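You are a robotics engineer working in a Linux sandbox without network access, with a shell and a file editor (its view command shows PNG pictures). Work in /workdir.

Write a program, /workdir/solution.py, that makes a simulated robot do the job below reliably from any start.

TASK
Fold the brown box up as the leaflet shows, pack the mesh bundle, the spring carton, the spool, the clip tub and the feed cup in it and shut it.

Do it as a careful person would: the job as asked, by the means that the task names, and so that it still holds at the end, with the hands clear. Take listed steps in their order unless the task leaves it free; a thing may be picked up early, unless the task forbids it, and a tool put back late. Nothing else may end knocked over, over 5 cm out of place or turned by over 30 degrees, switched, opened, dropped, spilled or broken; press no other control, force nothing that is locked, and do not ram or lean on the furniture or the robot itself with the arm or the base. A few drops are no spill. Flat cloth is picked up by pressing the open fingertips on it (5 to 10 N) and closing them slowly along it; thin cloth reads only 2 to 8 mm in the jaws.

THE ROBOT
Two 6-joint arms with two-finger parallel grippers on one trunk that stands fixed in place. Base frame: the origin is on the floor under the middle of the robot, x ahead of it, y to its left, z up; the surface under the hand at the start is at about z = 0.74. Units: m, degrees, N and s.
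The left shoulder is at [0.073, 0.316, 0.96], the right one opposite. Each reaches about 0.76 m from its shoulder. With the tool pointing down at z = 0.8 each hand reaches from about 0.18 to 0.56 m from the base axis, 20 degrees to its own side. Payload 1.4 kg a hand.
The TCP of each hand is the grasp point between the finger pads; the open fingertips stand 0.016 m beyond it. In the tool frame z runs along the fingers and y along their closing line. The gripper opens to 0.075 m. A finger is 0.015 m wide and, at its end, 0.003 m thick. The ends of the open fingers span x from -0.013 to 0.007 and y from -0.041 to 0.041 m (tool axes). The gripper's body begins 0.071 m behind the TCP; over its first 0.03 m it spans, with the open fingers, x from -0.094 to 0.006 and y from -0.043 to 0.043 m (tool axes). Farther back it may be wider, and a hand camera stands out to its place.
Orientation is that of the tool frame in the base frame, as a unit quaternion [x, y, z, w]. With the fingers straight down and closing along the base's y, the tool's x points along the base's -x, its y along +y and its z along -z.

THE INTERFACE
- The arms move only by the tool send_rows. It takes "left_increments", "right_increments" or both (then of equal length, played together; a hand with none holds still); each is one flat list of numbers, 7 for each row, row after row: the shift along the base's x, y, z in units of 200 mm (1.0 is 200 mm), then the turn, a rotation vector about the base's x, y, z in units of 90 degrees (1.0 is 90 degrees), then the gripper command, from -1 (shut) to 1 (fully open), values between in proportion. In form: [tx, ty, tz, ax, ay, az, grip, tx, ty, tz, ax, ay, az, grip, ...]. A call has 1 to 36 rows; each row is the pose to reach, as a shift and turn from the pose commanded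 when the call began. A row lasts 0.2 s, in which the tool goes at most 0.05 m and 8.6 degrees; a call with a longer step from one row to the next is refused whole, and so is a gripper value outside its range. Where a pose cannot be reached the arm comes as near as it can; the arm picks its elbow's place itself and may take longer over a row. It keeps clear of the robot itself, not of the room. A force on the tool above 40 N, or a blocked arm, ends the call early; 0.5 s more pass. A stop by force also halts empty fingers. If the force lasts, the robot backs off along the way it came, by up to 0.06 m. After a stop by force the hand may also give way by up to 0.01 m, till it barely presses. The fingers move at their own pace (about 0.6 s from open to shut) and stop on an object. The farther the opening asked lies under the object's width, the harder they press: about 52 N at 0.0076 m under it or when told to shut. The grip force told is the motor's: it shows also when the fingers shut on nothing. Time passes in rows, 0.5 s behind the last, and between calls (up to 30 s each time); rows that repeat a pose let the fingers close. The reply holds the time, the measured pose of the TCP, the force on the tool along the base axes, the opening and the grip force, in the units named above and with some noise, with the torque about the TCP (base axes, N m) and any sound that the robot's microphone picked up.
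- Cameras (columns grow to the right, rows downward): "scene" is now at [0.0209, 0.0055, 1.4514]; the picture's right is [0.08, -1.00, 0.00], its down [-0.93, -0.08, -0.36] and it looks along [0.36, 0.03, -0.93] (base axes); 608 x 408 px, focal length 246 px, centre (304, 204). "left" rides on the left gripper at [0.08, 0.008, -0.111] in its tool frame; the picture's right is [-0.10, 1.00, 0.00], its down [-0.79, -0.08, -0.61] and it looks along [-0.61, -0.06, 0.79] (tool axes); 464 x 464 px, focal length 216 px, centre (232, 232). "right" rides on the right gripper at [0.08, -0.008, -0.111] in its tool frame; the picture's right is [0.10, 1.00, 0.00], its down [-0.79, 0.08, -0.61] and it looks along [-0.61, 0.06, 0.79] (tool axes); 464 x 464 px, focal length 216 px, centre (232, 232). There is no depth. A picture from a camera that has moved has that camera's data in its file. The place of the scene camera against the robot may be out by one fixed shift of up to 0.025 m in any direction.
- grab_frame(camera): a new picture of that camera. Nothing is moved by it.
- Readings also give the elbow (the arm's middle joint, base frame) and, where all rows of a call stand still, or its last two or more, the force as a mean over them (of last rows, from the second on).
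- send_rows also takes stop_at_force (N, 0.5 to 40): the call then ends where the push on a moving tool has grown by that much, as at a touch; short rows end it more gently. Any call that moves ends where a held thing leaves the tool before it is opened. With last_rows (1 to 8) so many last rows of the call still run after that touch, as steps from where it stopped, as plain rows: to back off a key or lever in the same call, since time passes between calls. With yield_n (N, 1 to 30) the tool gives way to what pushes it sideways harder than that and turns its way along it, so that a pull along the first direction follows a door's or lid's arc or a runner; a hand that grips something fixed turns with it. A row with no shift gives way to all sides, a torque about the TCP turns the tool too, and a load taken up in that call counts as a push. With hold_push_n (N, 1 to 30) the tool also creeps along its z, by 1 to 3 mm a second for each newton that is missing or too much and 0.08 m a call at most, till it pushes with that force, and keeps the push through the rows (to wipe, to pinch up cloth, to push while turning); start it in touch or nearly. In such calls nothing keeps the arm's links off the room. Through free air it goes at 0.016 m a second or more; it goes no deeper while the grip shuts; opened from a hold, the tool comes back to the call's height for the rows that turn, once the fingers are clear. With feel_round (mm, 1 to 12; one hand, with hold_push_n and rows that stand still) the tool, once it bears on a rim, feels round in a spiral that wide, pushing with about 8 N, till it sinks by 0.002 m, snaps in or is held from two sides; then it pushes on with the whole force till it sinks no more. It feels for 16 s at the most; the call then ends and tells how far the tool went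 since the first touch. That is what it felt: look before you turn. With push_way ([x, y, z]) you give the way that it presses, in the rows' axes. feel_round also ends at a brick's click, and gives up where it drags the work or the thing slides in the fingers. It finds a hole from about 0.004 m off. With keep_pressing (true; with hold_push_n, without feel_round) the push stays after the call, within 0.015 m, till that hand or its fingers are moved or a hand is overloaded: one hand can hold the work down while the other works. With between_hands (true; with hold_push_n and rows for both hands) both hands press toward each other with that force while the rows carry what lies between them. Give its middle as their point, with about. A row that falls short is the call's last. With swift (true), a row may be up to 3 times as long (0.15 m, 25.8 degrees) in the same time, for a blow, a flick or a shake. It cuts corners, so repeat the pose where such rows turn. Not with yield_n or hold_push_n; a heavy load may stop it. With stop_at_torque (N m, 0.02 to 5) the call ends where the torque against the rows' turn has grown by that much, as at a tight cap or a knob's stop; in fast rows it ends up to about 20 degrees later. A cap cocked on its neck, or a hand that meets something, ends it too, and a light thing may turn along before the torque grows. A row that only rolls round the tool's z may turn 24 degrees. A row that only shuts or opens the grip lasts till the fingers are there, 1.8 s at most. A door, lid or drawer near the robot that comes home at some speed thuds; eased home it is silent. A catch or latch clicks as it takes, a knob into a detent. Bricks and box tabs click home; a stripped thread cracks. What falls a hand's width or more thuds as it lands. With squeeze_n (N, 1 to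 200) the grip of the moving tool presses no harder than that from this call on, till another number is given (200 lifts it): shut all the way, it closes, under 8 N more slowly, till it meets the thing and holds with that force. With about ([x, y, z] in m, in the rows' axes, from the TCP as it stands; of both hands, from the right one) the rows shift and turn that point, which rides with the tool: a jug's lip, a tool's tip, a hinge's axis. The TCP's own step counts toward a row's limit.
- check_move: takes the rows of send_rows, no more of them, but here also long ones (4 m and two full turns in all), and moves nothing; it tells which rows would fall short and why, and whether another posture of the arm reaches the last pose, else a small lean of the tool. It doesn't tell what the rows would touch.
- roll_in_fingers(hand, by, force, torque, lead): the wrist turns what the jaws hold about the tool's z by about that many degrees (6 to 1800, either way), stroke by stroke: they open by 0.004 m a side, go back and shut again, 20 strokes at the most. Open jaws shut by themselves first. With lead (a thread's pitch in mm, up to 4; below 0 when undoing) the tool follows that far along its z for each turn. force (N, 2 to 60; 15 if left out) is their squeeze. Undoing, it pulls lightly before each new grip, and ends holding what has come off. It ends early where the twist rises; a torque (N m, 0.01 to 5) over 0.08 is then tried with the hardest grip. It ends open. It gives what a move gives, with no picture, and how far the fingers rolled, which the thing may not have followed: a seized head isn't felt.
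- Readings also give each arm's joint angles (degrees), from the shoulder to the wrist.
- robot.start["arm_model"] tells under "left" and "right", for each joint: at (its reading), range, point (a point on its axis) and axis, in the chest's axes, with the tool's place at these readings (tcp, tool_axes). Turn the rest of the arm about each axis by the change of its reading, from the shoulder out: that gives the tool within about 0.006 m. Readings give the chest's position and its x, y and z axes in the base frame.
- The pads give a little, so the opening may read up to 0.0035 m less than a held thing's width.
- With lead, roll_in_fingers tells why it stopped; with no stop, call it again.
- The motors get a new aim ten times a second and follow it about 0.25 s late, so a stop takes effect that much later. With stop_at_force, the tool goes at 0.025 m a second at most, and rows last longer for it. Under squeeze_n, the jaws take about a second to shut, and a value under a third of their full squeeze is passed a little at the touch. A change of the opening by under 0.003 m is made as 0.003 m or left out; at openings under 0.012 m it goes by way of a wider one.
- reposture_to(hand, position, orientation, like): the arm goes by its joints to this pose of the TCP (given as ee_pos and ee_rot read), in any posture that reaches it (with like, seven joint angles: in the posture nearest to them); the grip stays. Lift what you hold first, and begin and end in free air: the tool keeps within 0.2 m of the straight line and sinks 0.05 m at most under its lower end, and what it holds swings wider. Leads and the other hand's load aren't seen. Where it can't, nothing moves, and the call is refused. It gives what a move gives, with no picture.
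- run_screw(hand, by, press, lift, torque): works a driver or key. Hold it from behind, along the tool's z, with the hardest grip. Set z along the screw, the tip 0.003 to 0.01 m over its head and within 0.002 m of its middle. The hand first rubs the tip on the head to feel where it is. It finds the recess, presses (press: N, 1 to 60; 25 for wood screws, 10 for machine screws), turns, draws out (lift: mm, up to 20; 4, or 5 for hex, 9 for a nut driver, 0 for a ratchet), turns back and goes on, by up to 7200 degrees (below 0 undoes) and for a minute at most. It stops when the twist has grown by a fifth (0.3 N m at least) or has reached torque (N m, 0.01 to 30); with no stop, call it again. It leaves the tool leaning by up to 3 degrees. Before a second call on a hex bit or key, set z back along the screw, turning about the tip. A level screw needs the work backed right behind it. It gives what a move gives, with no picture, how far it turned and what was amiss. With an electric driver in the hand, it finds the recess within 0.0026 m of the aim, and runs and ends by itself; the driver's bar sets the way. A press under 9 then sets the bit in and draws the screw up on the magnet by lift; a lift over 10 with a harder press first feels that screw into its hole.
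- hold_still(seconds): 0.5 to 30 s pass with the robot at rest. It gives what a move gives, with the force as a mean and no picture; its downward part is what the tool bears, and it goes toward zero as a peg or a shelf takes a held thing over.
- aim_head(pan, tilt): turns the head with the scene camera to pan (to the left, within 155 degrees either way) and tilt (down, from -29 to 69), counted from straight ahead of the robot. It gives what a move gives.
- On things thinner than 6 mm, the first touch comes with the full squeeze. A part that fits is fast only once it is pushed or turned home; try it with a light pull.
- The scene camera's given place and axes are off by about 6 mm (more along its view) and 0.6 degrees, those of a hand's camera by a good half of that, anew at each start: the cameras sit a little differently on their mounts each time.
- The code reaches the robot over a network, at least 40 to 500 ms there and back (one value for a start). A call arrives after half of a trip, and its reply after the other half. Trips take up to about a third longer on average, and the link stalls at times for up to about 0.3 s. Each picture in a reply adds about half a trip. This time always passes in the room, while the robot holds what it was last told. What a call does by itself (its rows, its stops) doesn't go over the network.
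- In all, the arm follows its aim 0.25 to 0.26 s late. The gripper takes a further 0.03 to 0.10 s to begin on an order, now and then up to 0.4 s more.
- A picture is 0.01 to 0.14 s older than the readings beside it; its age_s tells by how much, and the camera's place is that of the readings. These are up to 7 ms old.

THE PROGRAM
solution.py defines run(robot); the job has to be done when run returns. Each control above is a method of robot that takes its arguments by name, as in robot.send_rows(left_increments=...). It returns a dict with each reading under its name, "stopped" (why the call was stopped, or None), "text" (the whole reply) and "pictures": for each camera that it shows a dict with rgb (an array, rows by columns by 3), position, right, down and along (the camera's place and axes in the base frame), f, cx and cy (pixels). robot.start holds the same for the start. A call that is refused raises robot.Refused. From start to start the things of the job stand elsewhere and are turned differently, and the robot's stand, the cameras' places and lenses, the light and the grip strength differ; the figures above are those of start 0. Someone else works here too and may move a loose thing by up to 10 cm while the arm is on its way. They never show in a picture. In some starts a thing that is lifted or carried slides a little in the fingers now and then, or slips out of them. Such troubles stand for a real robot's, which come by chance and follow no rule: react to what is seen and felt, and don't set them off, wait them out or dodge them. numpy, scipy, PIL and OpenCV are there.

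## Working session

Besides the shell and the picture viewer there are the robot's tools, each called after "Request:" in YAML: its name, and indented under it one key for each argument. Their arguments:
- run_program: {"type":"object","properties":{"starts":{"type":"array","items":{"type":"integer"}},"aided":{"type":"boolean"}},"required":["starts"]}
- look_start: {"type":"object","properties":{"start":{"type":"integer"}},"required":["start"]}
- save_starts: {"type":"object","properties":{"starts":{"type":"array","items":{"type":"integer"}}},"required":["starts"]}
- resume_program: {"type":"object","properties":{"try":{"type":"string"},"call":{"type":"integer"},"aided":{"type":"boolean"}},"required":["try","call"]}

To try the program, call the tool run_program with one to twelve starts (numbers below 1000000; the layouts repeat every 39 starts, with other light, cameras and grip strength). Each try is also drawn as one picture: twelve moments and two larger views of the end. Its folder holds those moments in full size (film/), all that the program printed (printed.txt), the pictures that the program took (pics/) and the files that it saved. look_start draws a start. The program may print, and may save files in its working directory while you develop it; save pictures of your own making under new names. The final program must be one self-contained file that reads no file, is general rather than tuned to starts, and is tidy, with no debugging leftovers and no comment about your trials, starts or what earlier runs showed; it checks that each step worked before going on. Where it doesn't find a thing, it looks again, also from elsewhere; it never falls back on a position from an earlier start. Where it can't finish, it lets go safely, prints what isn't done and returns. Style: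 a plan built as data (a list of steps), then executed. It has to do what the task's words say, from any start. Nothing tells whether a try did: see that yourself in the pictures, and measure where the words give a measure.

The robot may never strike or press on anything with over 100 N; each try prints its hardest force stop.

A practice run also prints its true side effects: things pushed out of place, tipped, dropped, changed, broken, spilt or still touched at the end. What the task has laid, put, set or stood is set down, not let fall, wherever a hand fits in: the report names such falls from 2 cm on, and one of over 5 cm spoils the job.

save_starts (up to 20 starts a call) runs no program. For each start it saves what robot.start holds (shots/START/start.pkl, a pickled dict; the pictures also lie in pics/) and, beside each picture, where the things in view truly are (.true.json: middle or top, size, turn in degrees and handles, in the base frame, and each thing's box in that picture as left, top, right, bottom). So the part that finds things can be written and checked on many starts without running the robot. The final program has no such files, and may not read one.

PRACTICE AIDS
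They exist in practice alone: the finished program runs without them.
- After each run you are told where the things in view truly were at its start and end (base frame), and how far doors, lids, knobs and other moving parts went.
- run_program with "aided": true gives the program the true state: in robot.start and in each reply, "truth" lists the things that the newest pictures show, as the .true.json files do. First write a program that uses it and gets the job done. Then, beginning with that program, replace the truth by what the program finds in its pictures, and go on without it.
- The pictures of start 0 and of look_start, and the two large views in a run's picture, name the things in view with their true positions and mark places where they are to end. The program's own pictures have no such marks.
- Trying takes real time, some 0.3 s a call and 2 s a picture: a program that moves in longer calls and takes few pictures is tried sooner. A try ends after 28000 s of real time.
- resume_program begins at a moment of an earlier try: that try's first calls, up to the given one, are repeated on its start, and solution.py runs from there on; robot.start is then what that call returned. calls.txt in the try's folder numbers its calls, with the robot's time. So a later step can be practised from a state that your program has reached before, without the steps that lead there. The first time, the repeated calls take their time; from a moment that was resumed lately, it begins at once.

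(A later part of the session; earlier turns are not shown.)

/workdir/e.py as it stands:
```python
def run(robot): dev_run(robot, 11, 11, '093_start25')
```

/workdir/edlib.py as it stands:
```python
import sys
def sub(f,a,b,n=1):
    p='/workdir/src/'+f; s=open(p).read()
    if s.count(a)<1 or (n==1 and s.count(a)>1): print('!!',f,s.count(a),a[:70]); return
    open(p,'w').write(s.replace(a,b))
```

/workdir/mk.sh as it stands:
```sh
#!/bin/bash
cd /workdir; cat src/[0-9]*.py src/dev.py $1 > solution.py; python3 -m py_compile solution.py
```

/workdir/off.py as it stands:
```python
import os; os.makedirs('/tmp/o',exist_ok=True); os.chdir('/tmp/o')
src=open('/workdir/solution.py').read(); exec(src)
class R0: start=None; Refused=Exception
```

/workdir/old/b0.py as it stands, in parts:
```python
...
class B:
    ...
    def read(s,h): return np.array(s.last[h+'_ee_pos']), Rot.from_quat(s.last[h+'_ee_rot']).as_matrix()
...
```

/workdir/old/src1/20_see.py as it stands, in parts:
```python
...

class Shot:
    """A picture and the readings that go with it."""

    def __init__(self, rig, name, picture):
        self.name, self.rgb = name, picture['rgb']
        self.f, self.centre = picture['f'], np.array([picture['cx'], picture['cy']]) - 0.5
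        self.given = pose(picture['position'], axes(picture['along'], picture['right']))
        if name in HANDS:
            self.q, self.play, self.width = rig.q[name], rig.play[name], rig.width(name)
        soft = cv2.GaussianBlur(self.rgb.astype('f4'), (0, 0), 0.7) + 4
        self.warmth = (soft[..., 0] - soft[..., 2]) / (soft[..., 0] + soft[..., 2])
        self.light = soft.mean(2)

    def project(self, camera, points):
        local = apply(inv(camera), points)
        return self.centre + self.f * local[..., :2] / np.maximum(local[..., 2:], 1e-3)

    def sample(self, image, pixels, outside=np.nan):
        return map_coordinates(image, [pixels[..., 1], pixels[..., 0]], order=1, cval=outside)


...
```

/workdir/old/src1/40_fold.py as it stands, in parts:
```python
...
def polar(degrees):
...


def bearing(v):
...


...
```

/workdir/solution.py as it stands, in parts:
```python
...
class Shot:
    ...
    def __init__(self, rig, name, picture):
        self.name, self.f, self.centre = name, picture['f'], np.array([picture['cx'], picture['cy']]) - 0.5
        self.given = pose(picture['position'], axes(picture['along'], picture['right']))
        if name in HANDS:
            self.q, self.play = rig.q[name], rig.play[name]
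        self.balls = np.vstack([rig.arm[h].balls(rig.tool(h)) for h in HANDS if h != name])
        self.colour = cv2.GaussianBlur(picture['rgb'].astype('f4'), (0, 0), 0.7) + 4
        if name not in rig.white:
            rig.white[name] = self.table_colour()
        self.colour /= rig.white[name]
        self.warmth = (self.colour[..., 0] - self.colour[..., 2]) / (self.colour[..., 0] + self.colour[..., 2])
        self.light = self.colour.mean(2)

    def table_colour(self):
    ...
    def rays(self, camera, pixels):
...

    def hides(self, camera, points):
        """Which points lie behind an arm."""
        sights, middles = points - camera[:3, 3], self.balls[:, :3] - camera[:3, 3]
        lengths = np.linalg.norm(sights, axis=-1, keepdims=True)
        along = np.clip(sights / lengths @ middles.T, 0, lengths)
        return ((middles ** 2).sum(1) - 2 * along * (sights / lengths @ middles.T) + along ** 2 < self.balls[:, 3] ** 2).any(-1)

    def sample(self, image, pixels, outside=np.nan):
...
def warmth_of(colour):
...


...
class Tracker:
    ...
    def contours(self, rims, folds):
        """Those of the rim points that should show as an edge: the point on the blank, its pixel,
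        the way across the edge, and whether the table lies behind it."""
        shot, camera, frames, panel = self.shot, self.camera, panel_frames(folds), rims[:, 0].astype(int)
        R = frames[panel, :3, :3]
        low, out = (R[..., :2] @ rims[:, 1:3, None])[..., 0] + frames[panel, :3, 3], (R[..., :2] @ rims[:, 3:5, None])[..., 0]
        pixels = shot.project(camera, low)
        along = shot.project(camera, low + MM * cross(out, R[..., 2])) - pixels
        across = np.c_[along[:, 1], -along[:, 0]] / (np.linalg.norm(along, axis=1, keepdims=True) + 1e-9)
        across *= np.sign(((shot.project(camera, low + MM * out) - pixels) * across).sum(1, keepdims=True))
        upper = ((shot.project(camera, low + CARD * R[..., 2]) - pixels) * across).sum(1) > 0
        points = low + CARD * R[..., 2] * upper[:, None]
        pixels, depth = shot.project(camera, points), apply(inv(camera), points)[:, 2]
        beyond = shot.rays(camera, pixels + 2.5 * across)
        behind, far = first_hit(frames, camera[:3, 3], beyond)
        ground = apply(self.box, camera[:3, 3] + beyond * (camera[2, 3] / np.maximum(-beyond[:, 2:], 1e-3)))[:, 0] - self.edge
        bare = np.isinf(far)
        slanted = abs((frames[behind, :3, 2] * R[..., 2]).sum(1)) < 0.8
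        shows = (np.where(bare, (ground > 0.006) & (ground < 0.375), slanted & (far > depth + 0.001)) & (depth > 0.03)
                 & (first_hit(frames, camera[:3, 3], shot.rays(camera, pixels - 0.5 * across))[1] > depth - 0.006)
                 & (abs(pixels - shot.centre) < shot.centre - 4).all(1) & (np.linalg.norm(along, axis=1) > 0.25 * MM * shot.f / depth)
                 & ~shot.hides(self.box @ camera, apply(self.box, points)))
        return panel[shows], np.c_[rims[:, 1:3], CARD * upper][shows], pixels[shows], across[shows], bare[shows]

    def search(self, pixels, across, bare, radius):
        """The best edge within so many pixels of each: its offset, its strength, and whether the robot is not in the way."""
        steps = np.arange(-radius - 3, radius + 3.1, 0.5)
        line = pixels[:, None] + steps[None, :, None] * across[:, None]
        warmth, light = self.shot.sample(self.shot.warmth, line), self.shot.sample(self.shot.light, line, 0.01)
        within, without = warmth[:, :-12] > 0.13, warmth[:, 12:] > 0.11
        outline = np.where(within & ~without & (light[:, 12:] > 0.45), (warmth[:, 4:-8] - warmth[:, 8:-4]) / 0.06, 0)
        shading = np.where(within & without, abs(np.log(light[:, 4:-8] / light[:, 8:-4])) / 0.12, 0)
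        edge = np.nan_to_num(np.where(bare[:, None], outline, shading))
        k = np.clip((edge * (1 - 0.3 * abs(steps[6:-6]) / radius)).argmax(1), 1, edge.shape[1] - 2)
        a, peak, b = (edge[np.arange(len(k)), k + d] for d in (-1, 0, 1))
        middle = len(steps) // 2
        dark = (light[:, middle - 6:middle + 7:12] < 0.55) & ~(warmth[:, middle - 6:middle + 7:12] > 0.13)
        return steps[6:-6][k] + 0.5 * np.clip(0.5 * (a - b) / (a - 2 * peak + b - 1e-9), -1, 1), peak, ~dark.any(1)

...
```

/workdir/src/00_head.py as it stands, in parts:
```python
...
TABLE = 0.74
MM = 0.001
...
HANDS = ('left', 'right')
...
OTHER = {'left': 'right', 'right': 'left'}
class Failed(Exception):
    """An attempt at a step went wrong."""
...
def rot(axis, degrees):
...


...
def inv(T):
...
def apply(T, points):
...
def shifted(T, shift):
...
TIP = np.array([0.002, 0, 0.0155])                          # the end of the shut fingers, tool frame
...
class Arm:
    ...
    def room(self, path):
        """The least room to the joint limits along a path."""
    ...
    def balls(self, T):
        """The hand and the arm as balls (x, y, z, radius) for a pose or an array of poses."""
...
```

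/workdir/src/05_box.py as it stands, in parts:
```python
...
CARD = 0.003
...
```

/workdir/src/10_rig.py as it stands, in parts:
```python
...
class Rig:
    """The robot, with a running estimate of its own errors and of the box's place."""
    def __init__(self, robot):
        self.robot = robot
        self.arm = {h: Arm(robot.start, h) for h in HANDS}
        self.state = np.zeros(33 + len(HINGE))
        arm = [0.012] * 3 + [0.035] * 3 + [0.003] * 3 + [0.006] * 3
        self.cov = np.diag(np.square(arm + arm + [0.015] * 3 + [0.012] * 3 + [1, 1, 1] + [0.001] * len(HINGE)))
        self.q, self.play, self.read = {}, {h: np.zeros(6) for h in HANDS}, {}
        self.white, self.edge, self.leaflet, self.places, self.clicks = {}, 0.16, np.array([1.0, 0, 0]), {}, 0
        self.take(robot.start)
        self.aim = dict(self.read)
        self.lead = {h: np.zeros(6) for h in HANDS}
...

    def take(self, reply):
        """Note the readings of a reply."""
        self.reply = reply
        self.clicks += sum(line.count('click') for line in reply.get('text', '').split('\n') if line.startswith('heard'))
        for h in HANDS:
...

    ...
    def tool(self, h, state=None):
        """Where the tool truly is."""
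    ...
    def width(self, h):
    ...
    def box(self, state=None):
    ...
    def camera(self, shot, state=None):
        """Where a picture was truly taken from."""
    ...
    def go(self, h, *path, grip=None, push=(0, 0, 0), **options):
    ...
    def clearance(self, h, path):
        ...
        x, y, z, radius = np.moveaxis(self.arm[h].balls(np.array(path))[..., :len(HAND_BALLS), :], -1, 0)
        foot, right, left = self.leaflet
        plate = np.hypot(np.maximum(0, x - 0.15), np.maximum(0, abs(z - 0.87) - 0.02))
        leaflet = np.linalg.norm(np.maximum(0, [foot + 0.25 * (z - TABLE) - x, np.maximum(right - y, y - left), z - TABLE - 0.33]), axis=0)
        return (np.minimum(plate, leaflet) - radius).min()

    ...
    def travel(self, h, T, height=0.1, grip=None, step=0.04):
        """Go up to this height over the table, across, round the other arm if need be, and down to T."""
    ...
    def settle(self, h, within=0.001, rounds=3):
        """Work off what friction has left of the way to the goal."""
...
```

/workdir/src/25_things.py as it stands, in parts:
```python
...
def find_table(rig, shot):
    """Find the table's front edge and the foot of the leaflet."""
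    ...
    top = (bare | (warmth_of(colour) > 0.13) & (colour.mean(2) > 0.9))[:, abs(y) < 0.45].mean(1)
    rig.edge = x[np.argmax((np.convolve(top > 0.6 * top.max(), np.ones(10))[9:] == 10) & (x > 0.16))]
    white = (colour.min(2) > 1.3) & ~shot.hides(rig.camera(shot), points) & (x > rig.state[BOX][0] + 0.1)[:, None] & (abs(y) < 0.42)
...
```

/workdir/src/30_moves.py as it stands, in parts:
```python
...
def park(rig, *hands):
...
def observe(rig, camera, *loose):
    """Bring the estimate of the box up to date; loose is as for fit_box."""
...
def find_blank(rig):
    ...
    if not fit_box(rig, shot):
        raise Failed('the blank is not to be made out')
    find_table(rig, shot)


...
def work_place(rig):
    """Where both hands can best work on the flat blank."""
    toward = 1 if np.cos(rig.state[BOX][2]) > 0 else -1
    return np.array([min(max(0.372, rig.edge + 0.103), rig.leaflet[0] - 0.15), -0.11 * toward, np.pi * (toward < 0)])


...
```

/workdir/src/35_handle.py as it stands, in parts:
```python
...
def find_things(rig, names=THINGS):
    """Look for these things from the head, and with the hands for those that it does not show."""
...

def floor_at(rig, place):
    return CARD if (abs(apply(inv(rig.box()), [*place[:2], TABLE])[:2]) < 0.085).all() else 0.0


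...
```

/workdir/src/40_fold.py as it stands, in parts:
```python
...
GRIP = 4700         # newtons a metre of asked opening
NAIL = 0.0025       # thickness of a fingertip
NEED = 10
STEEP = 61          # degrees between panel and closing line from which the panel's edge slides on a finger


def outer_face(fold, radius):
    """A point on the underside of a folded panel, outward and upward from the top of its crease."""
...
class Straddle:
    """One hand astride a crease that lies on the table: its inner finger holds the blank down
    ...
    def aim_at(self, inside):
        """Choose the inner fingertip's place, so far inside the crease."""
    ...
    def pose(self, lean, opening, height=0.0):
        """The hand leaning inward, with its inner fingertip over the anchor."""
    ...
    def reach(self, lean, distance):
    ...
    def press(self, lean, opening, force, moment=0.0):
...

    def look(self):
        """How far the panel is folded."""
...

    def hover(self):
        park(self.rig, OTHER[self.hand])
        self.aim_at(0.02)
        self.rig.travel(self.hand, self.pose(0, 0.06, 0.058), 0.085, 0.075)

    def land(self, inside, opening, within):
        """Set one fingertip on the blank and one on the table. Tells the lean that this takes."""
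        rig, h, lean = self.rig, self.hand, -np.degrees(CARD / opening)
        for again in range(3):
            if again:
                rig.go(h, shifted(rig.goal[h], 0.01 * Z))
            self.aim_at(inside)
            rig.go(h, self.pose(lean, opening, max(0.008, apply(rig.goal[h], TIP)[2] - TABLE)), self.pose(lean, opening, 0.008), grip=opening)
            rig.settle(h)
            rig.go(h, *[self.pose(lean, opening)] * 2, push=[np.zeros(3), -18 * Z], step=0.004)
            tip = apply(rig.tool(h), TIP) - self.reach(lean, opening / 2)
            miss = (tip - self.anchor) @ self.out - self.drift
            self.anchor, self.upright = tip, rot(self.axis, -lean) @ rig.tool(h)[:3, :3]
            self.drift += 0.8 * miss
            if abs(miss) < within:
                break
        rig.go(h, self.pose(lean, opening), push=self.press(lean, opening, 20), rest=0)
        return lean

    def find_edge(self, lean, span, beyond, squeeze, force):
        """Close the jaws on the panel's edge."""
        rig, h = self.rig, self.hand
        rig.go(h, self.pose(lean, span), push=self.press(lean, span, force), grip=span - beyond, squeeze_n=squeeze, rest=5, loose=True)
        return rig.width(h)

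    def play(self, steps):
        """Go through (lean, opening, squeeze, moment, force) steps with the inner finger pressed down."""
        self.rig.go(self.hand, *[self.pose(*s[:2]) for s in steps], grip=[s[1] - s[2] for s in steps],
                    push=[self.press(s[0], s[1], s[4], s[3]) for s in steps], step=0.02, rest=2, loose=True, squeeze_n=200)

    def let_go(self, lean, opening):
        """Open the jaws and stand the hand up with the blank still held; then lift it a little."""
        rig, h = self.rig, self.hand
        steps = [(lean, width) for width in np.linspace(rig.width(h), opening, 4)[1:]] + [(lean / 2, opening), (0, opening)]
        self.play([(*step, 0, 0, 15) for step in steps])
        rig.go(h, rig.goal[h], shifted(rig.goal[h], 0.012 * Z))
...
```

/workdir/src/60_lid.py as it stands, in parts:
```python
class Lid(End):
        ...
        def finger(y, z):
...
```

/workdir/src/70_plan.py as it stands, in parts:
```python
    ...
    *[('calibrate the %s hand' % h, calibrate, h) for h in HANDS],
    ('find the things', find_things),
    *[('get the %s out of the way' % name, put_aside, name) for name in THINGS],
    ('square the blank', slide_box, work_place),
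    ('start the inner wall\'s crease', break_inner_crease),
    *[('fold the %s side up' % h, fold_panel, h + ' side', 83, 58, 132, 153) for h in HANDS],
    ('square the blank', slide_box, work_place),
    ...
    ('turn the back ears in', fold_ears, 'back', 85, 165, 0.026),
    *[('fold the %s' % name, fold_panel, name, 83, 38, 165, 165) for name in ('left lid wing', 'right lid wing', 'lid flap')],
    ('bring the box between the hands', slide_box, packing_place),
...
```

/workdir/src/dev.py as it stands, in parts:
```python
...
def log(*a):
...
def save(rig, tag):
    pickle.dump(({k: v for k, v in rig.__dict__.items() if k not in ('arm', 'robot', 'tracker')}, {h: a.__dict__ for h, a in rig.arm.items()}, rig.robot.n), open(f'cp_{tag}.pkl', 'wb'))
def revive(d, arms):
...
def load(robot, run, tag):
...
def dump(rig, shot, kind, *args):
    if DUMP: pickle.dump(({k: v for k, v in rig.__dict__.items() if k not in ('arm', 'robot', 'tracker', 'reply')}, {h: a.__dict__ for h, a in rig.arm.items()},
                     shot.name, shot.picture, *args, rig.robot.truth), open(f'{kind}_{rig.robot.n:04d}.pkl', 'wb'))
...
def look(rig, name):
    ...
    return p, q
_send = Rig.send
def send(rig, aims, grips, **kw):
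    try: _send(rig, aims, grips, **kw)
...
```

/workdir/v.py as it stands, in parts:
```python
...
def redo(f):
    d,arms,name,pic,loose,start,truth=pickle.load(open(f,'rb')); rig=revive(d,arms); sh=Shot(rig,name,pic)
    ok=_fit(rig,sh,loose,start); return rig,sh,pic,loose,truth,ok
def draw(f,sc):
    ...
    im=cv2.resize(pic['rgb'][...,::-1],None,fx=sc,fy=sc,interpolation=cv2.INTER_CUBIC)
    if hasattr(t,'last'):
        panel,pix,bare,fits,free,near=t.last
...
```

View /workdir/pics/m.png

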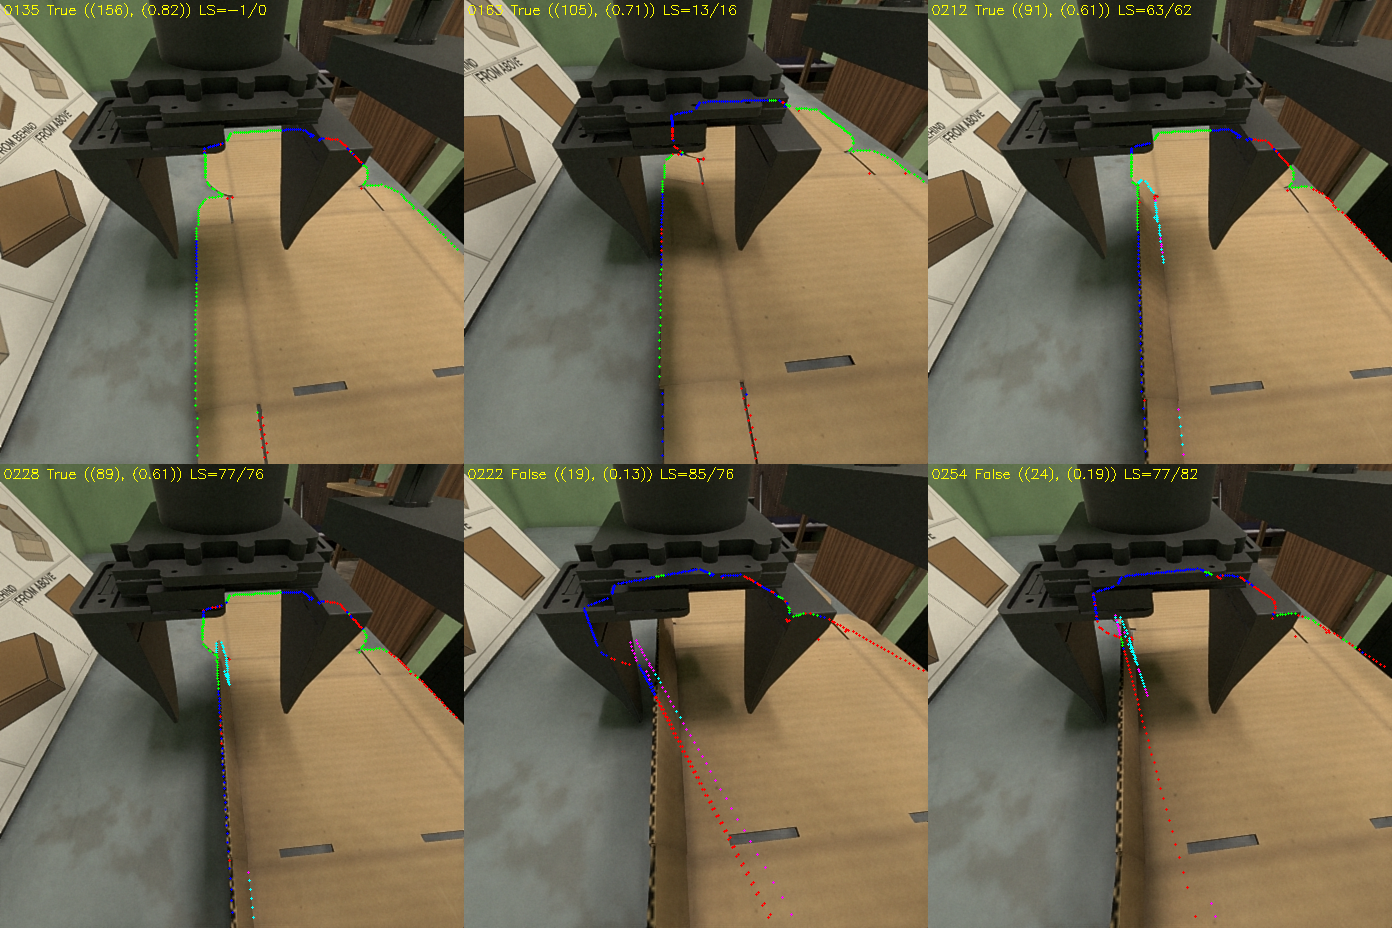

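```bash
cd /workdir && python3 - <<'E'
exec(open('/workdir/edlib.py').read())
sub('20_see.py',"""class Shot:
""","""GRIPPER = MM * np.array([(x, y, z) for x in (8, -94) for y in (-58, 58) for z in (-76, -105)])
FINGER = MM * np.array([(7, 0, 16), (-3, 0, 16), (7, 3, 16), (7, 15, -35), (7, 30, -72), (7, 0, -72), (-50, 0, -35), (-50, 18, -35),
                        (-94, 0, -58), (-94, 30, -72), (7, 24, -84)])


class Shot:
""")
sub('20_see.py',"""        if name in HANDS:
            self.q, self.play = rig.q[name], rig.play[name]
""","""        self.own = np.zeros(picture['rgb'].shape[:2], 'f4')
        if name in HANDS:
            self.q, self.play = rig.q[name], rig.play[name]
            for part in [GRIPPER] + [(FINGER + Y * rig.width(name) / 2) * [1, s, 1] for s in (1, -1)]:
                cv2.fillConvexPoly(self.own, cv2.convexHull(self.project(self.given, apply(rig.read[name], part)).astype('i4')), 1)
            self.own = cv2.dilate(self.own, np.ones((13, 13)))
""")
sub('20_see.py',"""        return ((middles ** 2).sum(1) - 2 * along * (sights / lengths @ middles.T) + along ** 2 < self.balls[:, 3] ** 2).any(-1)
""","""        other = ((middles ** 2).sum(1) - 2 * along * (sights / lengths @ middles.T) + along ** 2 < self.balls[:, 3] ** 2).any(-1)
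        return other | (self.sample(self.own, self.project(camera, points), 0) > 0)
""")
sub('20_see.py',"""        warmth, light = self.shot.sample(self.shot.warmth, line), self.shot.sample(self.shot.light, line, 0.01)
""","""        along = across[:, None, ::-1] * [1, -1] * (1 if self.shot.name == 'scene' else 2.5)
        colour = np.mean([self.shot.sample(self.shot.colour, line + k * along) for k in (-1, 0, 1)], 0)
        warmth, light = warmth_of(colour), colour.mean(2)
""")
sub('20_see.py',"(light[:, 12:] > 0.45)","(light[:, 12:] > self.shot.dark)")
sub('20_see.py',"(light[:, middle - 6:middle + 7:12] < 0.55)","(light[:, middle - 6:middle + 7:12] < self.shot.dark + 0.08)")
sub('20_see.py',"""        self.warmth = (self.colour[..., 0] - self.colour[..., 2]) / (self.colour[..., 0] + self.colour[..., 2])
        self.light = self.colour.mean(2)
""","""        self.dark = 0.22 if name in HANDS else 0.45
""")
sub('dev.py',"not in ('arm', 'robot', 'tracker', 'reply')","not in ('arm', 'robot', 'tracker')")
sub('10_rig.py',"""        self.reply = reply
""","""        self.reply = {name: value for name, value in reply.items() if name not in ('pictures', 'truth')}
""")
s=open('/workdir/v.py').read()
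s=s.replace("rig=revive(d,arms); sh","rig=revive(d,arms); rig.__dict__.setdefault('reply',{h+'_grip_width':rig.grip[h] for h in HANDS}); sh")
s=s.replace("    if hasattr(t,'last'):","    cv2.drawContours(im,cv2.findContours(cv2.resize(sh.own,None,fx=sc,fy=sc).astype('u1'),cv2.RETR_LIST,cv2.CHAIN_APPROX_SIMPLE)[0],-1,(255,255,255),1)\n    if hasattr(t,'last'):")
open('/workdir/v.py','w').write(s)
E
./mk.sh e.py; ./v.py 095 3 1 135 163 212 228 189 206
```

```text
(no output)
```

View /workdir/pics/m.png

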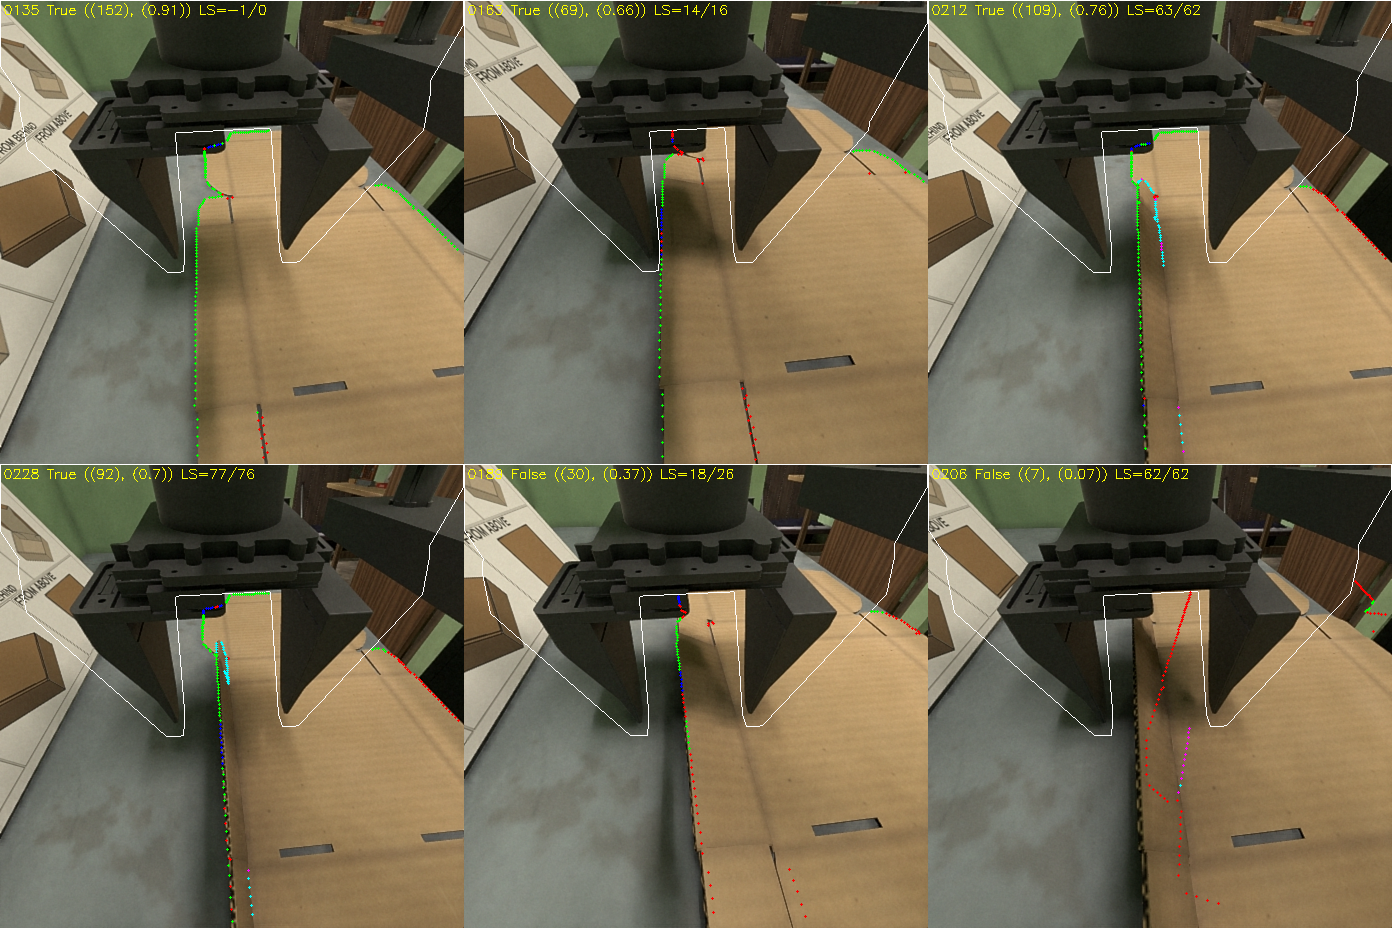

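```bash
cd /workdir && cat > /tmp/t.py <<'E'
exec(open('/workdir/v.py').read().split("if __name__")[0])
rig,sh,pic,*_=redo('/workdir/runs/095_start25/ob_0135.pkl')
C=inv(rig.read['left'])@sh.given
for p in [(372,150),(350,172),(320,205),(290,246),(283,240),(282,130),(335,118),(325,100),(305,70),(72,148),(98,112),(112,95),(150,152),(225,152),(176,258),(283,128),(226,128)]:
    r=sh.rays(C,463-np.array(p,float)); o=C[:3,3]
    P(p,(o+r*(0.007-o[0])/r[0])*1000)
P(rig.edge)
E
python3 /tmp/t.py
```

```text
(372, 150) [  7.  -55.9 -61.9]
(350, 172) [  7.  -51.4 -51.5]
(320, 205) [  7.  -44.4 -31.7]
(290, 246) [  7.  -36.6   4.6]
(283, 240) [  7.  -30.6  -2.9]
(282, 130) [  7.  -17.1 -72. ]
(335, 118) [  7.  -35.2 -75.4]
(325, 100) [  7.  -29.6 -81.3]
(305, 70) [  7.  -20.6 -89.7]
(72, 148) [  7.   56.3 -69.4]
(98, 112) [  7.   42.3 -80.7]
(112, 95) [  7.   36.2 -85.2]
(150, 152) [  7.   30.8 -66.3]
(225, 152) [  7.    3.5 -64.6]
(176, 258) [ 7.  36.3  7.6]
(283, 128) [  7.  -17.3 -72.7]
(226, 128) [  7.    2.9 -73.7]
0.16199999999999998
```

```bash
cd /workdir && python3 - <<'E'
exec(open('/workdir/edlib.py').read())
s=open('/workdir/src/20_see.py').read()
a=s.index("GRIPPER = "); b=s.index("class Shot")
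s=s[:a]+'''GRIPPER = MM * np.array([(x, y, z) for x in (7, -94) for y in (-41, 41) for z in (-67, -92)])
FINGER = MM * np.array([(6, 0, 12), (-3, 0, 15), (7, 19, -62), (7, 19, -70), (7, 4, -80), (7, -2, -72), (-50, 0, -35), (-94, 0, -58)])


'''+s[b:]
s=s.replace("np.ones((13, 13))","np.ones((15, 15))").replace("(ground > 0.006) & (ground < 0.375)","(ground > 0.012) & (ground < 0.375)")
open('/workdir/src/20_see.py','w').write(s)
sub('10_rig.py',"{}, 0.16, np.array([1.0, 0, 0]), {}, 0","{}, 0.2, np.array([1.0, 0, 0, 0]), {}, 0")
sub('10_rig.py',"""        foot, right, left = self.leaflet
""","""        foot, skew, right, left = self.leaflet
""")
sub('10_rig.py',"""np.maximum(0, [foot + 0.25 * (z - TABLE) - x, np.maximum(right - y, y - left), z - TABLE - 0.33]), axis=0)""",
"""np.maximum(0, [0.87 * (foot + skew * y - x) + 0.5 * (z - TABLE), right - y, y - left]), axis=0)""")
s=open('/workdir/src/25_things.py').read()
a=s.index("    rig.edge = x[")
s=s[:a]+'''    rig.edge = x[np.argmax((np.convolve(top > 0.6 * top.max(), np.ones(10))[9:] == 10) & (x > 0.2))]
    white = (colour.min(2) > 1.3) & ~shot.hides(rig.camera(shot), points) & (x > rig.edge + 0.24)[:, None] & (abs(y) < 0.48)
    white = cv2.morphologyEx(white.astype('u1'), cv2.MORPH_OPEN, np.ones((1, 12)))
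    first = np.argmax(white.sum(1) > 35)
    if not first:
        raise Failed('the leaflet is not in view')
    low = white[max(0, first - 12):first + 14]
    across, foot = y[low.any(0)], x[max(0, first - 12) + low.argmax(0)][low.any(0)]
    line = cv2.fitLine(np.float32([across, foot]).T, cv2.DIST_L1, 0, 1e-4, 1e-4).ravel()
    skew, across = line[1] / line[0], across[abs(foot - line[3] - (across - line[2]) * line[1] / line[0]) < 0.01]
    rig.leaflet = np.array([line[3] - skew * line[2] - 0.005, skew, min(across[0], across[-1] - 0.42), max(across[-1], across[0] + 0.42)])
'''
open('/workdir/src/25_things.py','w').write(s)
sub('30_moves.py',"""    return np.array([min(max(0.372, rig.edge + 0.103), rig.leaflet[0] - 0.15), -0.11 * toward, np.pi * (toward < 0)])""",
"""    foot = min(rig.leaflet[0] + rig.leaflet[1] * np.clip([-0.25, 0.25], *rig.leaflet[2:]))
    return np.array([min(max(0.372, rig.edge + 0.103), foot - 0.142), -0.11 * toward, np.pi * (toward < 0)])""")
E
./mk.sh e.py; cat > /tmp/t.py <<'E'
exec(open('/workdir/off.py').read())
import builtins; P=builtins.print
class Rb:
    def __init__(s,st): s.start=st; s.truth={}; s.n=0
DUMP=False
for k in range(39):
    st=pickle.load(open(f'/workdir/shots/{k}/start.pkl','rb')); rig=Rig(Rb(st)); sh=Shot(rig,'scene',st['pictures']['scene'])
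    try: find_table(rig,sh); P(k,round(rig.edge*1000),np.round(rig.leaflet*1000).astype(int),round(work_place(rig)[0]*1000),end=' | ')
    except Exception as e: P(k,e,end=' | ')
E
python3 /tmp/t.py
```

```text
0 210 [584  77 -96 464] 372 | 1 238 [ 632   32 -128  296] 372 | 2 202 [ 717  -69 -420  148] 372 | 3 214 [ 539   48 -368  272] 372 | 4 202 [ 529   87 -372   52] 365 | 5 202 [ 524  -78 -352   76] 372 | 6 242 [ 648  -14 -164  272] 372 | 7 206 [ 609   36 -208  344] 372 | 8 202 [ 539   31 -340  320] 372 | 9 202 [ 538   30 -196  232] 372 | 10 290 [ 673  -26 -472  300] 393 | 11 202 [ 581    0 -396  260] 372 | 12 250 [ 640   42 -296  128] 372 | 13 202 [ 555  107 -116  532] 372 | 14 314 [ 710  -70 -248  252] 417 | 15 202 [580 -59 -72 496] 372 | 16 250 [ 629   91 -248  388] 372 | 17 226 [645   0 -76 364] 372 | 18 202 [519  62 -80 344] 372 | 19 214 [ 514   89 -240  348] 351 | 20 202 [ 576   22 -144  380] 372 | 21 202 [ 551  -26 -296  132] 372 | 22 238 [ 616   15 -300  196] 372 | 23 278 [ 642   71 -156  432] 381 | 24 202 [ 533  156 -288  356] 352 | 25 214 [ 615  -13 -168  256] 372 | 26 210 [ 580   32 -236  188] 372 | 27 202 [ 560  -71 -288  160] 372 | 28 222 [ 590  -47 -376  168] 372 | 29 294 [ 701  -23 -180  248] 397 | 30 254 [ 623   20 -108  452] 372 | 31 286 [ 657 -100 -268  300] 389 | 32 214 [ 589   85 -120  444] 372 | 33 202 [ 557  133 -332  336] 372 | 34 322 [ 796   93 -472  160] 425 | 35 202 [ 588  -47 -252  272] 372 | 36 270 [ 766   37 -232  352] 373 | 37 298 [ 822 -161 -128  448] 401 | 38 322 [ 674   29 -272  376] 425 | 
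```

```bash
cd /workdir && python3 - <<'E'
exec(open('/workdir/edlib.py').read())
s=open('/workdir/src/40_fold.py').read()
a=s.index("    def look(self):")
s=s[:a]+'''    def hover(self):
        """Go over the crease and look how far the panel is folded."""
        self.aim_at(0.02)
        self.rig.travel(self.hand, self.pose(0, 0.06, 0.07), 0.085, 0.075)
        observe(self.rig, self.hand, (self.name, 0, 100))
        return self.rig.angle(self.name)

    def land(self, inside, opening, within):
        """Set one fingertip on the blank and one on the table. Tells the lean that this takes."""
        rig, h, lean = self.rig, self.hand, -np.degrees(CARD / opening)
        for again in range(3):
            if again:
                rig.go(h, shifted(rig.goal[h], 0.01 * Z))
            self.aim_at(inside)
            rig.go(h, self.pose(lean, opening, max(0.008, apply(rig.goal[h], TIP)[2] - TABLE)), self.pose(lean, opening, 0.008), grip=opening)
            rig.settle(h)
            rig.go(h, *[self.pose(lean, opening)] * 2, push=[np.zeros(3), -18 * Z], step=0.004)
            tip = apply(rig.tool(h), TIP) - self.reach(lean, opening / 2)
            miss = (tip - self.anchor) @ self.out - self.drift
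            self.anchor, self.upright = tip, rot(self.axis, -lean) @ rig.tool(h)[:3, :3]
            self.drift += 0.8 * miss
            if abs(miss) < within:
                break
        return lean

    def most_lean(self, least):
        return max([least] + [lean for lean in (32, 36, 40) if self.rig.arm[self.hand].room([self.pose(lean, self.length)]) > 8])

    def play(self, steps):
        """Go through (lean, opening, squeeze, moment, force) steps with the inner finger pressed down."""
        self.rig.go(self.hand, *[self.pose(*s[:2]) for s in steps], grip=[s[1] - s[2] for s in steps],
                    push=[self.press(s[0], s[1], s[4], s[3]) for s in steps], step=0.02, rest=2, loose=True, squeeze_n=200)

    def let_go(self, lean, opening):
        """Open the jaws and stand the hand up with the blank still held; then take the load off."""
        rig, h = self.rig, self.hand
        steps = [(lean, width) for width in np.linspace(rig.width(h), opening, 4)[1:]] + [(lean / 2, opening), (0, opening)]
        self.play([(*step, 0, 0, 15) for step in steps])
        rig.go(h, rig.goal[h], shifted(rig.goal[h], 0.012 * Z), rest=0)

    def rock(self, angle, inside):
        """With the inner finger so far inside the crease, squeeze the panel's edge and lean the hand over,
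        so that the edge rides up on the outer finger."""
        rig, h, flat = self.rig, self.hand, angle < 5
        edge = outer_face(angle, self.length)[0]
        first = self.land(0.007, edge + 0.017, 0.003) - 0.6 * flat
        self.anchor, span = self.anchor + (0.007 - inside) * self.out, inside + edge
        rig.go(h, self.pose(first, span), push=self.press(first, span, 7), rest=0)
        rig.go(h, self.pose(first, span), push=self.press(first, span, 7), grip=span - 0.001, rest=4, loose=True)
        self.anchor = apply(rig.tool(h), TIP) - self.reach(first, rig.width(h) / 2)
        force = 27 if flat else 25
        rig.go(h, self.pose(first, span), push=self.press(first, span, force + 1), rest=0, loose=True)
        rig.go(h, self.pose(first, span), push=rig.push[h], grip=span - 0.014, squeeze_n=23 if flat else 19, rest=5, loose=True)
        span, most = rig.width(h), self.most_lean(28)
        asked = span - rig.reply[h + '_grasp_force'] / GRIP
        leans = np.linspace(first, most, 20)
        self.play([(lean, opening, opening - asked, 0.15 * (lean > first), force - 0.13 * lean)
                   for lean, opening in zip(leans, span - 0.003 * (leans / 40) ** 2)])
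        self.let_go(most, edge + 0.017)

    def wind(self, angle, target):
        """Close the jaws on a raised panel, so that it slides up, and bear down on it with the outer finger."""
        length, radius = self.length, 0.77 * self.length
        lean = self.land(min(0.068 - outer_face(angle, length)[0], 0.054), 0.075, 0.004)
        self.rig.go(self.hand, self.pose(lean, 0.075), push=self.press(lean, 0.075, 20), rest=0)
        heel = np.array([(apply(self.rig.box(), self.panel.crease) - self.anchor) @ self.out + NAIL, 0])
        steps, most = [], min(self.most_lean(34), bearing(outer_face(125, radius) + heel))
        for fold in np.r_[np.arange(angle + 6, min(target, 125), 6), np.arange(125, target + 1, 4)]:
            tip = outer_face(fold, radius) + heel
            lean = np.interp(fold, [max(62, angle), 115], [0, most]) if fold < 125 else min(most, bearing(tip))
            if fold - lean < 90:
                opening = (outer_face(fold, length) + heel) @ polar(lean)
            else:
                opening = tip @ polar(fold - 90) / (polar(lean) @ polar(fold - 90))
            steps.append((lean, opening - NAIL, np.interp(fold, [125, 145], [0.001, 0.002]), np.interp(fold, [115, 128, 145], [0.1, 0, -0.35]),
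                          np.interp(fold, [60, 80, 120, 140], [24, 20, 20, 27])))
        self.play(steps)
        self.let_go(min(25, lean), 0.075)


def fold_panel(rig, name, rest, over):
    """Fold a panel over, to so many degrees, until it stands at rest degrees by itself."""
    grip = Straddle(rig, name)
    park(rig, OTHER[grip.hand])
    angle, before, winds, winding = grip.hover(), -np.inf, 0, False
    for _ in range(10):
        if angle >= rest - 2 * winds:
            return
        stuck = angle < before + 2
        winding = angle > 45 or (not winding and angle > 22 if stuck else angle > 29)
        if winding:
            grip.wind(angle, over + 2 * winds)
            winds += angle > 58
        else:
            grip.rock(angle, 0.003)
        before, angle = angle, grip.hover()
    raise Failed('the %s stands at %d degrees' % (name, angle))


def break_inner_crease(rig):
    """Start the fold between the front wall's top and the inner wall, while the hand has room for it."""
    grip = Straddle(rig, 'inner wall', 0.022)
    park(rig, OTHER[grip.hand])
    for _ in range(6):
        angle = grip.hover()
        if angle >= 19:
            return
        grip.rock(angle, 0.001)
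    raise Failed('the inner wall stays flat')


def straighten_side(rig, name):
    """Press a side up again that has sagged."""
    grip = Straddle(rig, name)
    park(rig, OTHER[grip.hand])
    grip.wind(grip.hover(), 98)
    if grip.hover() < 74:
        raise Failed('the %s stands at %d degrees' % (name, rig.angle(name)))
'''
a=s.index("PRESS = "); b=s.index("GRIP = ")
s=s[:a]+s[b:]
s=s.replace("NEED = 10\n","").replace("STEEP = 61          # degrees between panel and closing line from which the panel's edge slides on a finger\n","")
open('/workdir/src/40_fold.py','w').write(s)
sub('70_plan.py',"83, 58, 132, 153)","83, 153)")
sub('70_plan.py',"83, 38, 165, 165)","83, 165)")
sub('70_plan.py',"""    ('find the things', find_things),
""","""    ('survey the table', survey),
""")
sub('30_moves.py',"""        raise Failed('the blank is not to be made out')
    find_table(rig, shot)
""","""        raise Failed('the blank is not to be made out')
    find_table(rig, shot)
""")
sub('35_handle.py',"""def floor_at(""","""def survey(rig):
    park(rig, *HANDS)
    find_table(rig, rig.look('scene'))
    find_things(rig)


def floor_at(""")
sub('dev.py',"_send = Rig.send\n","""_table = find_table
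def find_table(rig, shot):
    _table(rig, shot); log('  table', round(rig.edge * 1000), np.round(rig.leaflet * 1000).astype(int), round(work_place(rig)[0] * 1000))
_send = Rig.send
""")
E
echo "def run(robot): dev_run(robot)" > e.py; ./mk.sh e.py
```

```text
(no output)
```

Request:
run_program:
  starts: [0,4,14]
  aided: true

```text
start 0: the program ran to its end; ended at 754 s after 337 calls; force stops 0; side effects: none; picture: runs/096_start0/film.png
truly, at the start (base frame, m): brown box middle [0.38, 0.136, 0.741], turned -176.0 degrees; mesh bundle middle [0.323, 0.534, 0.75], turned 56.0 degrees; brown box inside top [0.38, 0.134, 0.743], turned -176.0 degrees; spring carton middle [0.298, -0.258, 0.753], turned 9.0 degrees; spool middle [0.361, 0.371, 0.752], turned 5.0 degrees; clip tub middle [0.489, 0.439, 0.754], turned 139.0 degrees; feed cup middle [0.405, -0.374, 0.755], turned 1.0 degrees; brown box right back ear middle [0.275, 0.021, 0.741], turned to 0.0 degrees (shut 90.0, open 0.0); brown box right lid wing middle [0.291, -0.085, 0.741], turned to 0.0 degrees (shut 90.0, open 0.0); brown box back wall middle [0.387, 0.028, 0.741], turned to -0.0 degrees (shut 90.0, open 0.0); brown box lid middle [0.394, -0.075, 0.741], turned to 0.0 degrees (shut 90.0, open 0.0); brown box right side middle [0.267, 0.128, 0.741], turned to 0.0 degrees (shut 90.0, open 0.0); brown box lid flap middle [0.401, -0.173, 0.741], turned to 0.0 degrees (shut 90.0, open 0.0); brown box left lid wing middle [0.498, -0.071, 0.741], turned to 0.0 degrees (shut 90.0, open 0.0); brown box left back ear middle [0.5, 0.036, 0.741], turned to 0.0 degrees (shut 90.0, open 0.0); brown box right front ear middle [0.26, 0.238, 0.741], turned to -0.0 degrees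 (shut 90.0, open 0.0)
truly, at the end (base frame, m): brown box middle [0.36, 0.108, 0.741], turned -170.0 degrees; mesh bundle middle [0.323, 0.534, 0.75], turned 56.0 degrees; brown box inside top [0.36, 0.106, 0.743], turned -170.0 degrees; spring carton middle [0.483, -0.391, 0.753], turned -2.0 degrees; spool middle [0.443, 0.401, 0.752], turned -10.0 degrees; clip tub middle [0.489, 0.439, 0.754], turned 139.0 degrees; feed cup middle [0.375, -0.401, 0.755], turned 17.0 degrees; brown box inner wall middle [0.334, 0.262, 0.749], turned to 21.7 degrees (shut 90.0, open 0.0); brown box right front ear middle [0.245, 0.2, 0.762], turned to -4.8 degrees (shut 90.0, open 0.0); brown box wall top middle [0.338, 0.239, 0.742], turned to -0.7 degrees (shut 90.0, open 0.0); brown box front wall middle [0.342, 0.215, 0.742], turned to 0.3 degrees (shut 90.0, open 0.0); brown box left front ear middle [0.435, 0.233, 0.763], turned to -0.8 degrees (shut 90.0, open 0.0); brown box lid flap middle [0.411, -0.197, 0.742], turned to 0.1 degrees (shut 90.0, open 0.0); brown box right lid wing middle [0.293, -0.12, 0.742], turned to 0.2 degrees (shut 90.0, open 0.0); brown box right side middle [0.266, 0.092, 0.763], turned to 79.8 degrees (shut 90.0, open 0.0)
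truly, parts that move: brown box right back ear turns from 90 (shut) to 0 (open) degrees: 0 at the start, -21.8 to 1.4 on the way, -4.8 at the end; brown box right lid wing turns from 90 (shut) to 0 (open) degrees: 0 at the start, 0 to 0.2 on the way, 0.2 at the end; brown box back wall turns from 90 (shut) to 0 (open) degrees: -0 at the start, -0.8 to 5.6 on the way, 0.1 at the end; brown box lid turns from 90 (shut) to 0 (open) degrees: 0 at the start, -0.1 to 1.2 on the way, -0.1 at the end; brown box right side turns from 90 (shut) to 0 (open) degrees: 0 at the start, 0 to 144.2 on the way, 79.8 at the end; brown box lid flap turns from 90 (shut) to 0 (open) degrees: 0 at the start, 0 to 0.1 on the way, 0.1 at the end; brown box left lid wing turns from 90 (shut) to 0 (open) degrees: 0 at the start, 0 to 0.4 on the way, 0.4 at the end; brown box left back ear turns from 90 (shut) to 0 (open) degrees: 0 at the start, -16.2 to 0.6 on the way, -0.7 at the end

start 4: the program ran to its end; ended at 381 s after 202 calls; force stops 0; side effects: none; picture: runs/096_start4/film.png
truly, at the start (base frame, m): brown box middle [0.286, -0.059, 0.741], turned -4.0 degrees; mesh bundle middle [0.301, 0.34, 0.75], turned 115.0 degrees; brown box inside top [0.286, -0.058, 0.743], turned -4.0 degrees; spring carton middle [0.361, -0.518, 0.753], turned 166.0 degrees; spool middle [0.393, 0.386, 0.752], turned -105.0 degrees; clip tub middle [0.451, 0.272, 0.754], turned -94.0 degrees; feed cup middle [0.415, -0.327, 0.755], turned 109.0 degrees; brown box lid middle [0.302, 0.151, 0.741], turned to 0.0 degrees (shut 90.0, open 0.0); brown box right lid wing middle [0.405, 0.146, 0.741], turned to 0.0 degrees (shut 90.0, open 0.0); brown box lid flap middle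 [0.309, 0.25, 0.741], turned to 0.0 degrees (shut 90.0, open 0.0); brown box back wall middle [0.294, 0.049, 0.741], turned to -0.0 degrees (shut 90.0, open 0.0); brown box left lid wing middle [0.199, 0.162, 0.741], turned to 0.0 degrees (shut 90.0, open 0.0); brown box right back ear middle [0.406, 0.039, 0.741], turned to 0.0 degrees (shut 90.0, open 0.0); brown box front wall middle [0.278, -0.167, 0.741], turned to -0.0 degrees (shut 90.0, open 0.0); brown box wall top middle [0.276, -0.192, 0.741], turned to -0.0 degrees (shut 90.0, open 0.0); brown box right front ear middle [0.39, -0.178, 0.741], turned to -0.0 degrees (shut 90.0, open 0.0)
truly, at the end (base frame, m): brown box middle [0.36, -0.099, 0.741], turned 1.0 degrees; mesh bundle middle [0.485, 0.397, 0.75], turned -178.0 degrees; brown box inside top [0.36, -0.098, 0.743], turned 1.0 degrees; spring carton middle [0.361, -0.518, 0.753], turned 166.0 degrees; spool middle [0.386, 0.396, 0.752], turned -114.0 degrees; clip tub middle [0.315, 0.393, 0.754], turned -94.0 degrees; feed cup middle [0.416, -0.382, 0.755], turned 108.0 degrees; brown box inner wall middle [0.362, -0.255, 0.75], turned to 23.7 degrees (shut 90.0, open 0.0); brown box left front ear middle [0.248, -0.211, 0.742], turned to 0.0 degrees (shut 90.0, open 0.0); brown box wall top middle [0.362, -0.233, 0.742], turned to 0.1 degrees (shut 90.0, open 0.0); brown box front wall middle [0.361, -0.208, 0.742], turned to 0.3 degrees (shut 90.0, open 0.0); brown box lid flap middle [0.356, 0.21, 0.742], turned to 0.0 degrees (shut 90.0, open 0.0); brown box left side middle [0.247, -0.101, 0.742], turned to 0.2 degrees (shut 90.0, open 0.0); brown box right front ear middle [0.474, -0.208, 0.742], turned to 0.0 degrees (shut 90.0, open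 0.0); brown box left lid wing middle [0.254, 0.114, 0.742], turned to 0.0 degrees (shut 90.0, open 0.0)
truly, parts that move: brown box lid turns from 90 (shut) to 0 (open) degrees: 0 at the start, 0 to 0 on the way, 0 at the end; brown box right lid wing turns from 90 (shut) to 0 (open) degrees: 0 at the start, 0 to 0 on the way, 0 at the end; brown box lid flap turns from 90 (shut) to 0 (open) degrees: 0 at the start, 0 to 0 on the way, 0 at the end; brown box back wall turns from 90 (shut) to 0 (open) degrees: -0 at the start, -0 to 0.3 on the way, 0.3 at the end; brown box left lid wing turns from 90 (shut) to 0 (open) degrees: 0 at the start, 0 to 0 on the way, 0 at the end; brown box right back ear turns from 90 (shut) to 0 (open) degrees: 0 at the start, 0 to 0.3 on the way, 0.3 at the end; brown box front wall turns from 90 (shut) to 0 (open) degrees: -0 at the start, -0.5 to 0.3 on the way, 0.3 at the end; brown box wall top turns from 90 (shut) to 0 (open) degrees: -0 at the start, -1.1 to 4.4 on the way, 0.1 at the end

start 14: the program ran to its end; ended at 134 s after 73 calls; force stops 0; side effects: none; picture: runs/096_start14/film.png
truly, at the start (base frame, m): brown box middle [0.508, 0.057, 0.741], turned -169.0 degrees; mesh bundle middle [0.644, 0.272, 0.75], turned -153.0 degrees; brown box inside top [0.508, 0.056, 0.743], turned -169.0 degrees; spring carton middle [0.545, -0.431, 0.753], turned -179.0 degrees; spool middle [0.781, 0.284, 0.752], turned -92.0 degrees; clip tub middle [0.519, 0.432, 0.754], turned 72.0 degrees; feed cup middle [0.347, -0.256, 0.755], turned -164.0 degrees; brown box right front ear middle [0.376, 0.144, 0.741], turned to -0.0 degrees (shut 90.0, open 0.0); brown box right back ear middle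 [0.418, -0.07, 0.741], turned to 0.0 degrees (shut 90.0, open 0.0); brown box inner wall middle [0.477, 0.212, 0.741], turned to 0.0 degrees (shut 90.0, open 0.0); brown box right lid wing middle [0.448, -0.173, 0.741], turned to 0.0 degrees (shut 90.0, open 0.0); brown box wall top middle [0.482, 0.188, 0.741], turned to -0.0 degrees (shut 90.0, open 0.0); brown box front wall middle [0.487, 0.164, 0.741], turned to -0.0 degrees (shut 90.0, open 0.0); brown box right side middle [0.397, 0.035, 0.741], turned to 0.0 degrees (shut 90.0, open 0.0); brown box back wall middle [0.529, -0.049, 0.741], turned to -0.0 degrees (shut 90.0, open 0.0); brown box lid middle [0.549, -0.15, 0.741], turned to 0.0 degrees (shut 90.0, open 0.0)
truly, at the end (base frame, m): brown box middle [0.508, 0.057, 0.741], turned -169.0 degrees; mesh bundle middle [0.416, 0.393, 0.75], turned -179.0 degrees; brown box inside top [0.508, 0.056, 0.743], turned -169.0 degrees; spring carton middle [0.417, -0.38, 0.753], turned -179.0 degrees; spool middle [0.781, 0.284, 0.752], turned -92.0 degrees; clip tub middle [0.519, 0.432, 0.754], turned 72.0 degrees; feed cup middle [0.347, -0.256, 0.755], turned -164.0 degrees; brown box right front ear middle [0.376, 0.144, 0.741], turned to -0.0 degrees (shut 90.0, open 0.0); brown box inner wall middle [0.477, 0.212, 0.741], turned to 0.0 degrees (shut 90.0, open 0.0); brown box right lid wing middle [0.448, -0.173, 0.741], turned to 0.0 degrees (shut 90.0, open 0.0)
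truly, parts that move: brown box right front ear turns from 90 (shut) to 0 (open) degrees: -0 at the start, -0 to -0 on the way, -0 at the end; brown box right back ear turns from 90 (shut) to 0 (open) degrees: 0 at the start, 0 to 0 on the way, 0 at the end; brown box inner wall turns from 90 (shut) to 0 (open) degrees: 0 at the start, 0 to 0 on the way, 0 at the end; brown box right lid wing turns from 90 (shut) to 0 (open) degrees: 0 at the start, 0 to 0 on the way, 0 at the end; brown box wall top turns from 90 (shut) to 0 (open) degrees: -0 at the start, -0 to -0 on the way, -0 at the end; brown box front wall turns from 90 (shut) to 0 (open) degrees: -0 at the start, -0 to -0 on the way, -0 at the end; brown box right side turns from 90 (shut) to 0 (open) degrees: 0 at the start, 0 to 0 on the way, 0 at the end; brown box back wall turns from 90 (shut) to 0 (open) degrees: -0 at the start, -0 to -0 on the way, -0 at the end
```

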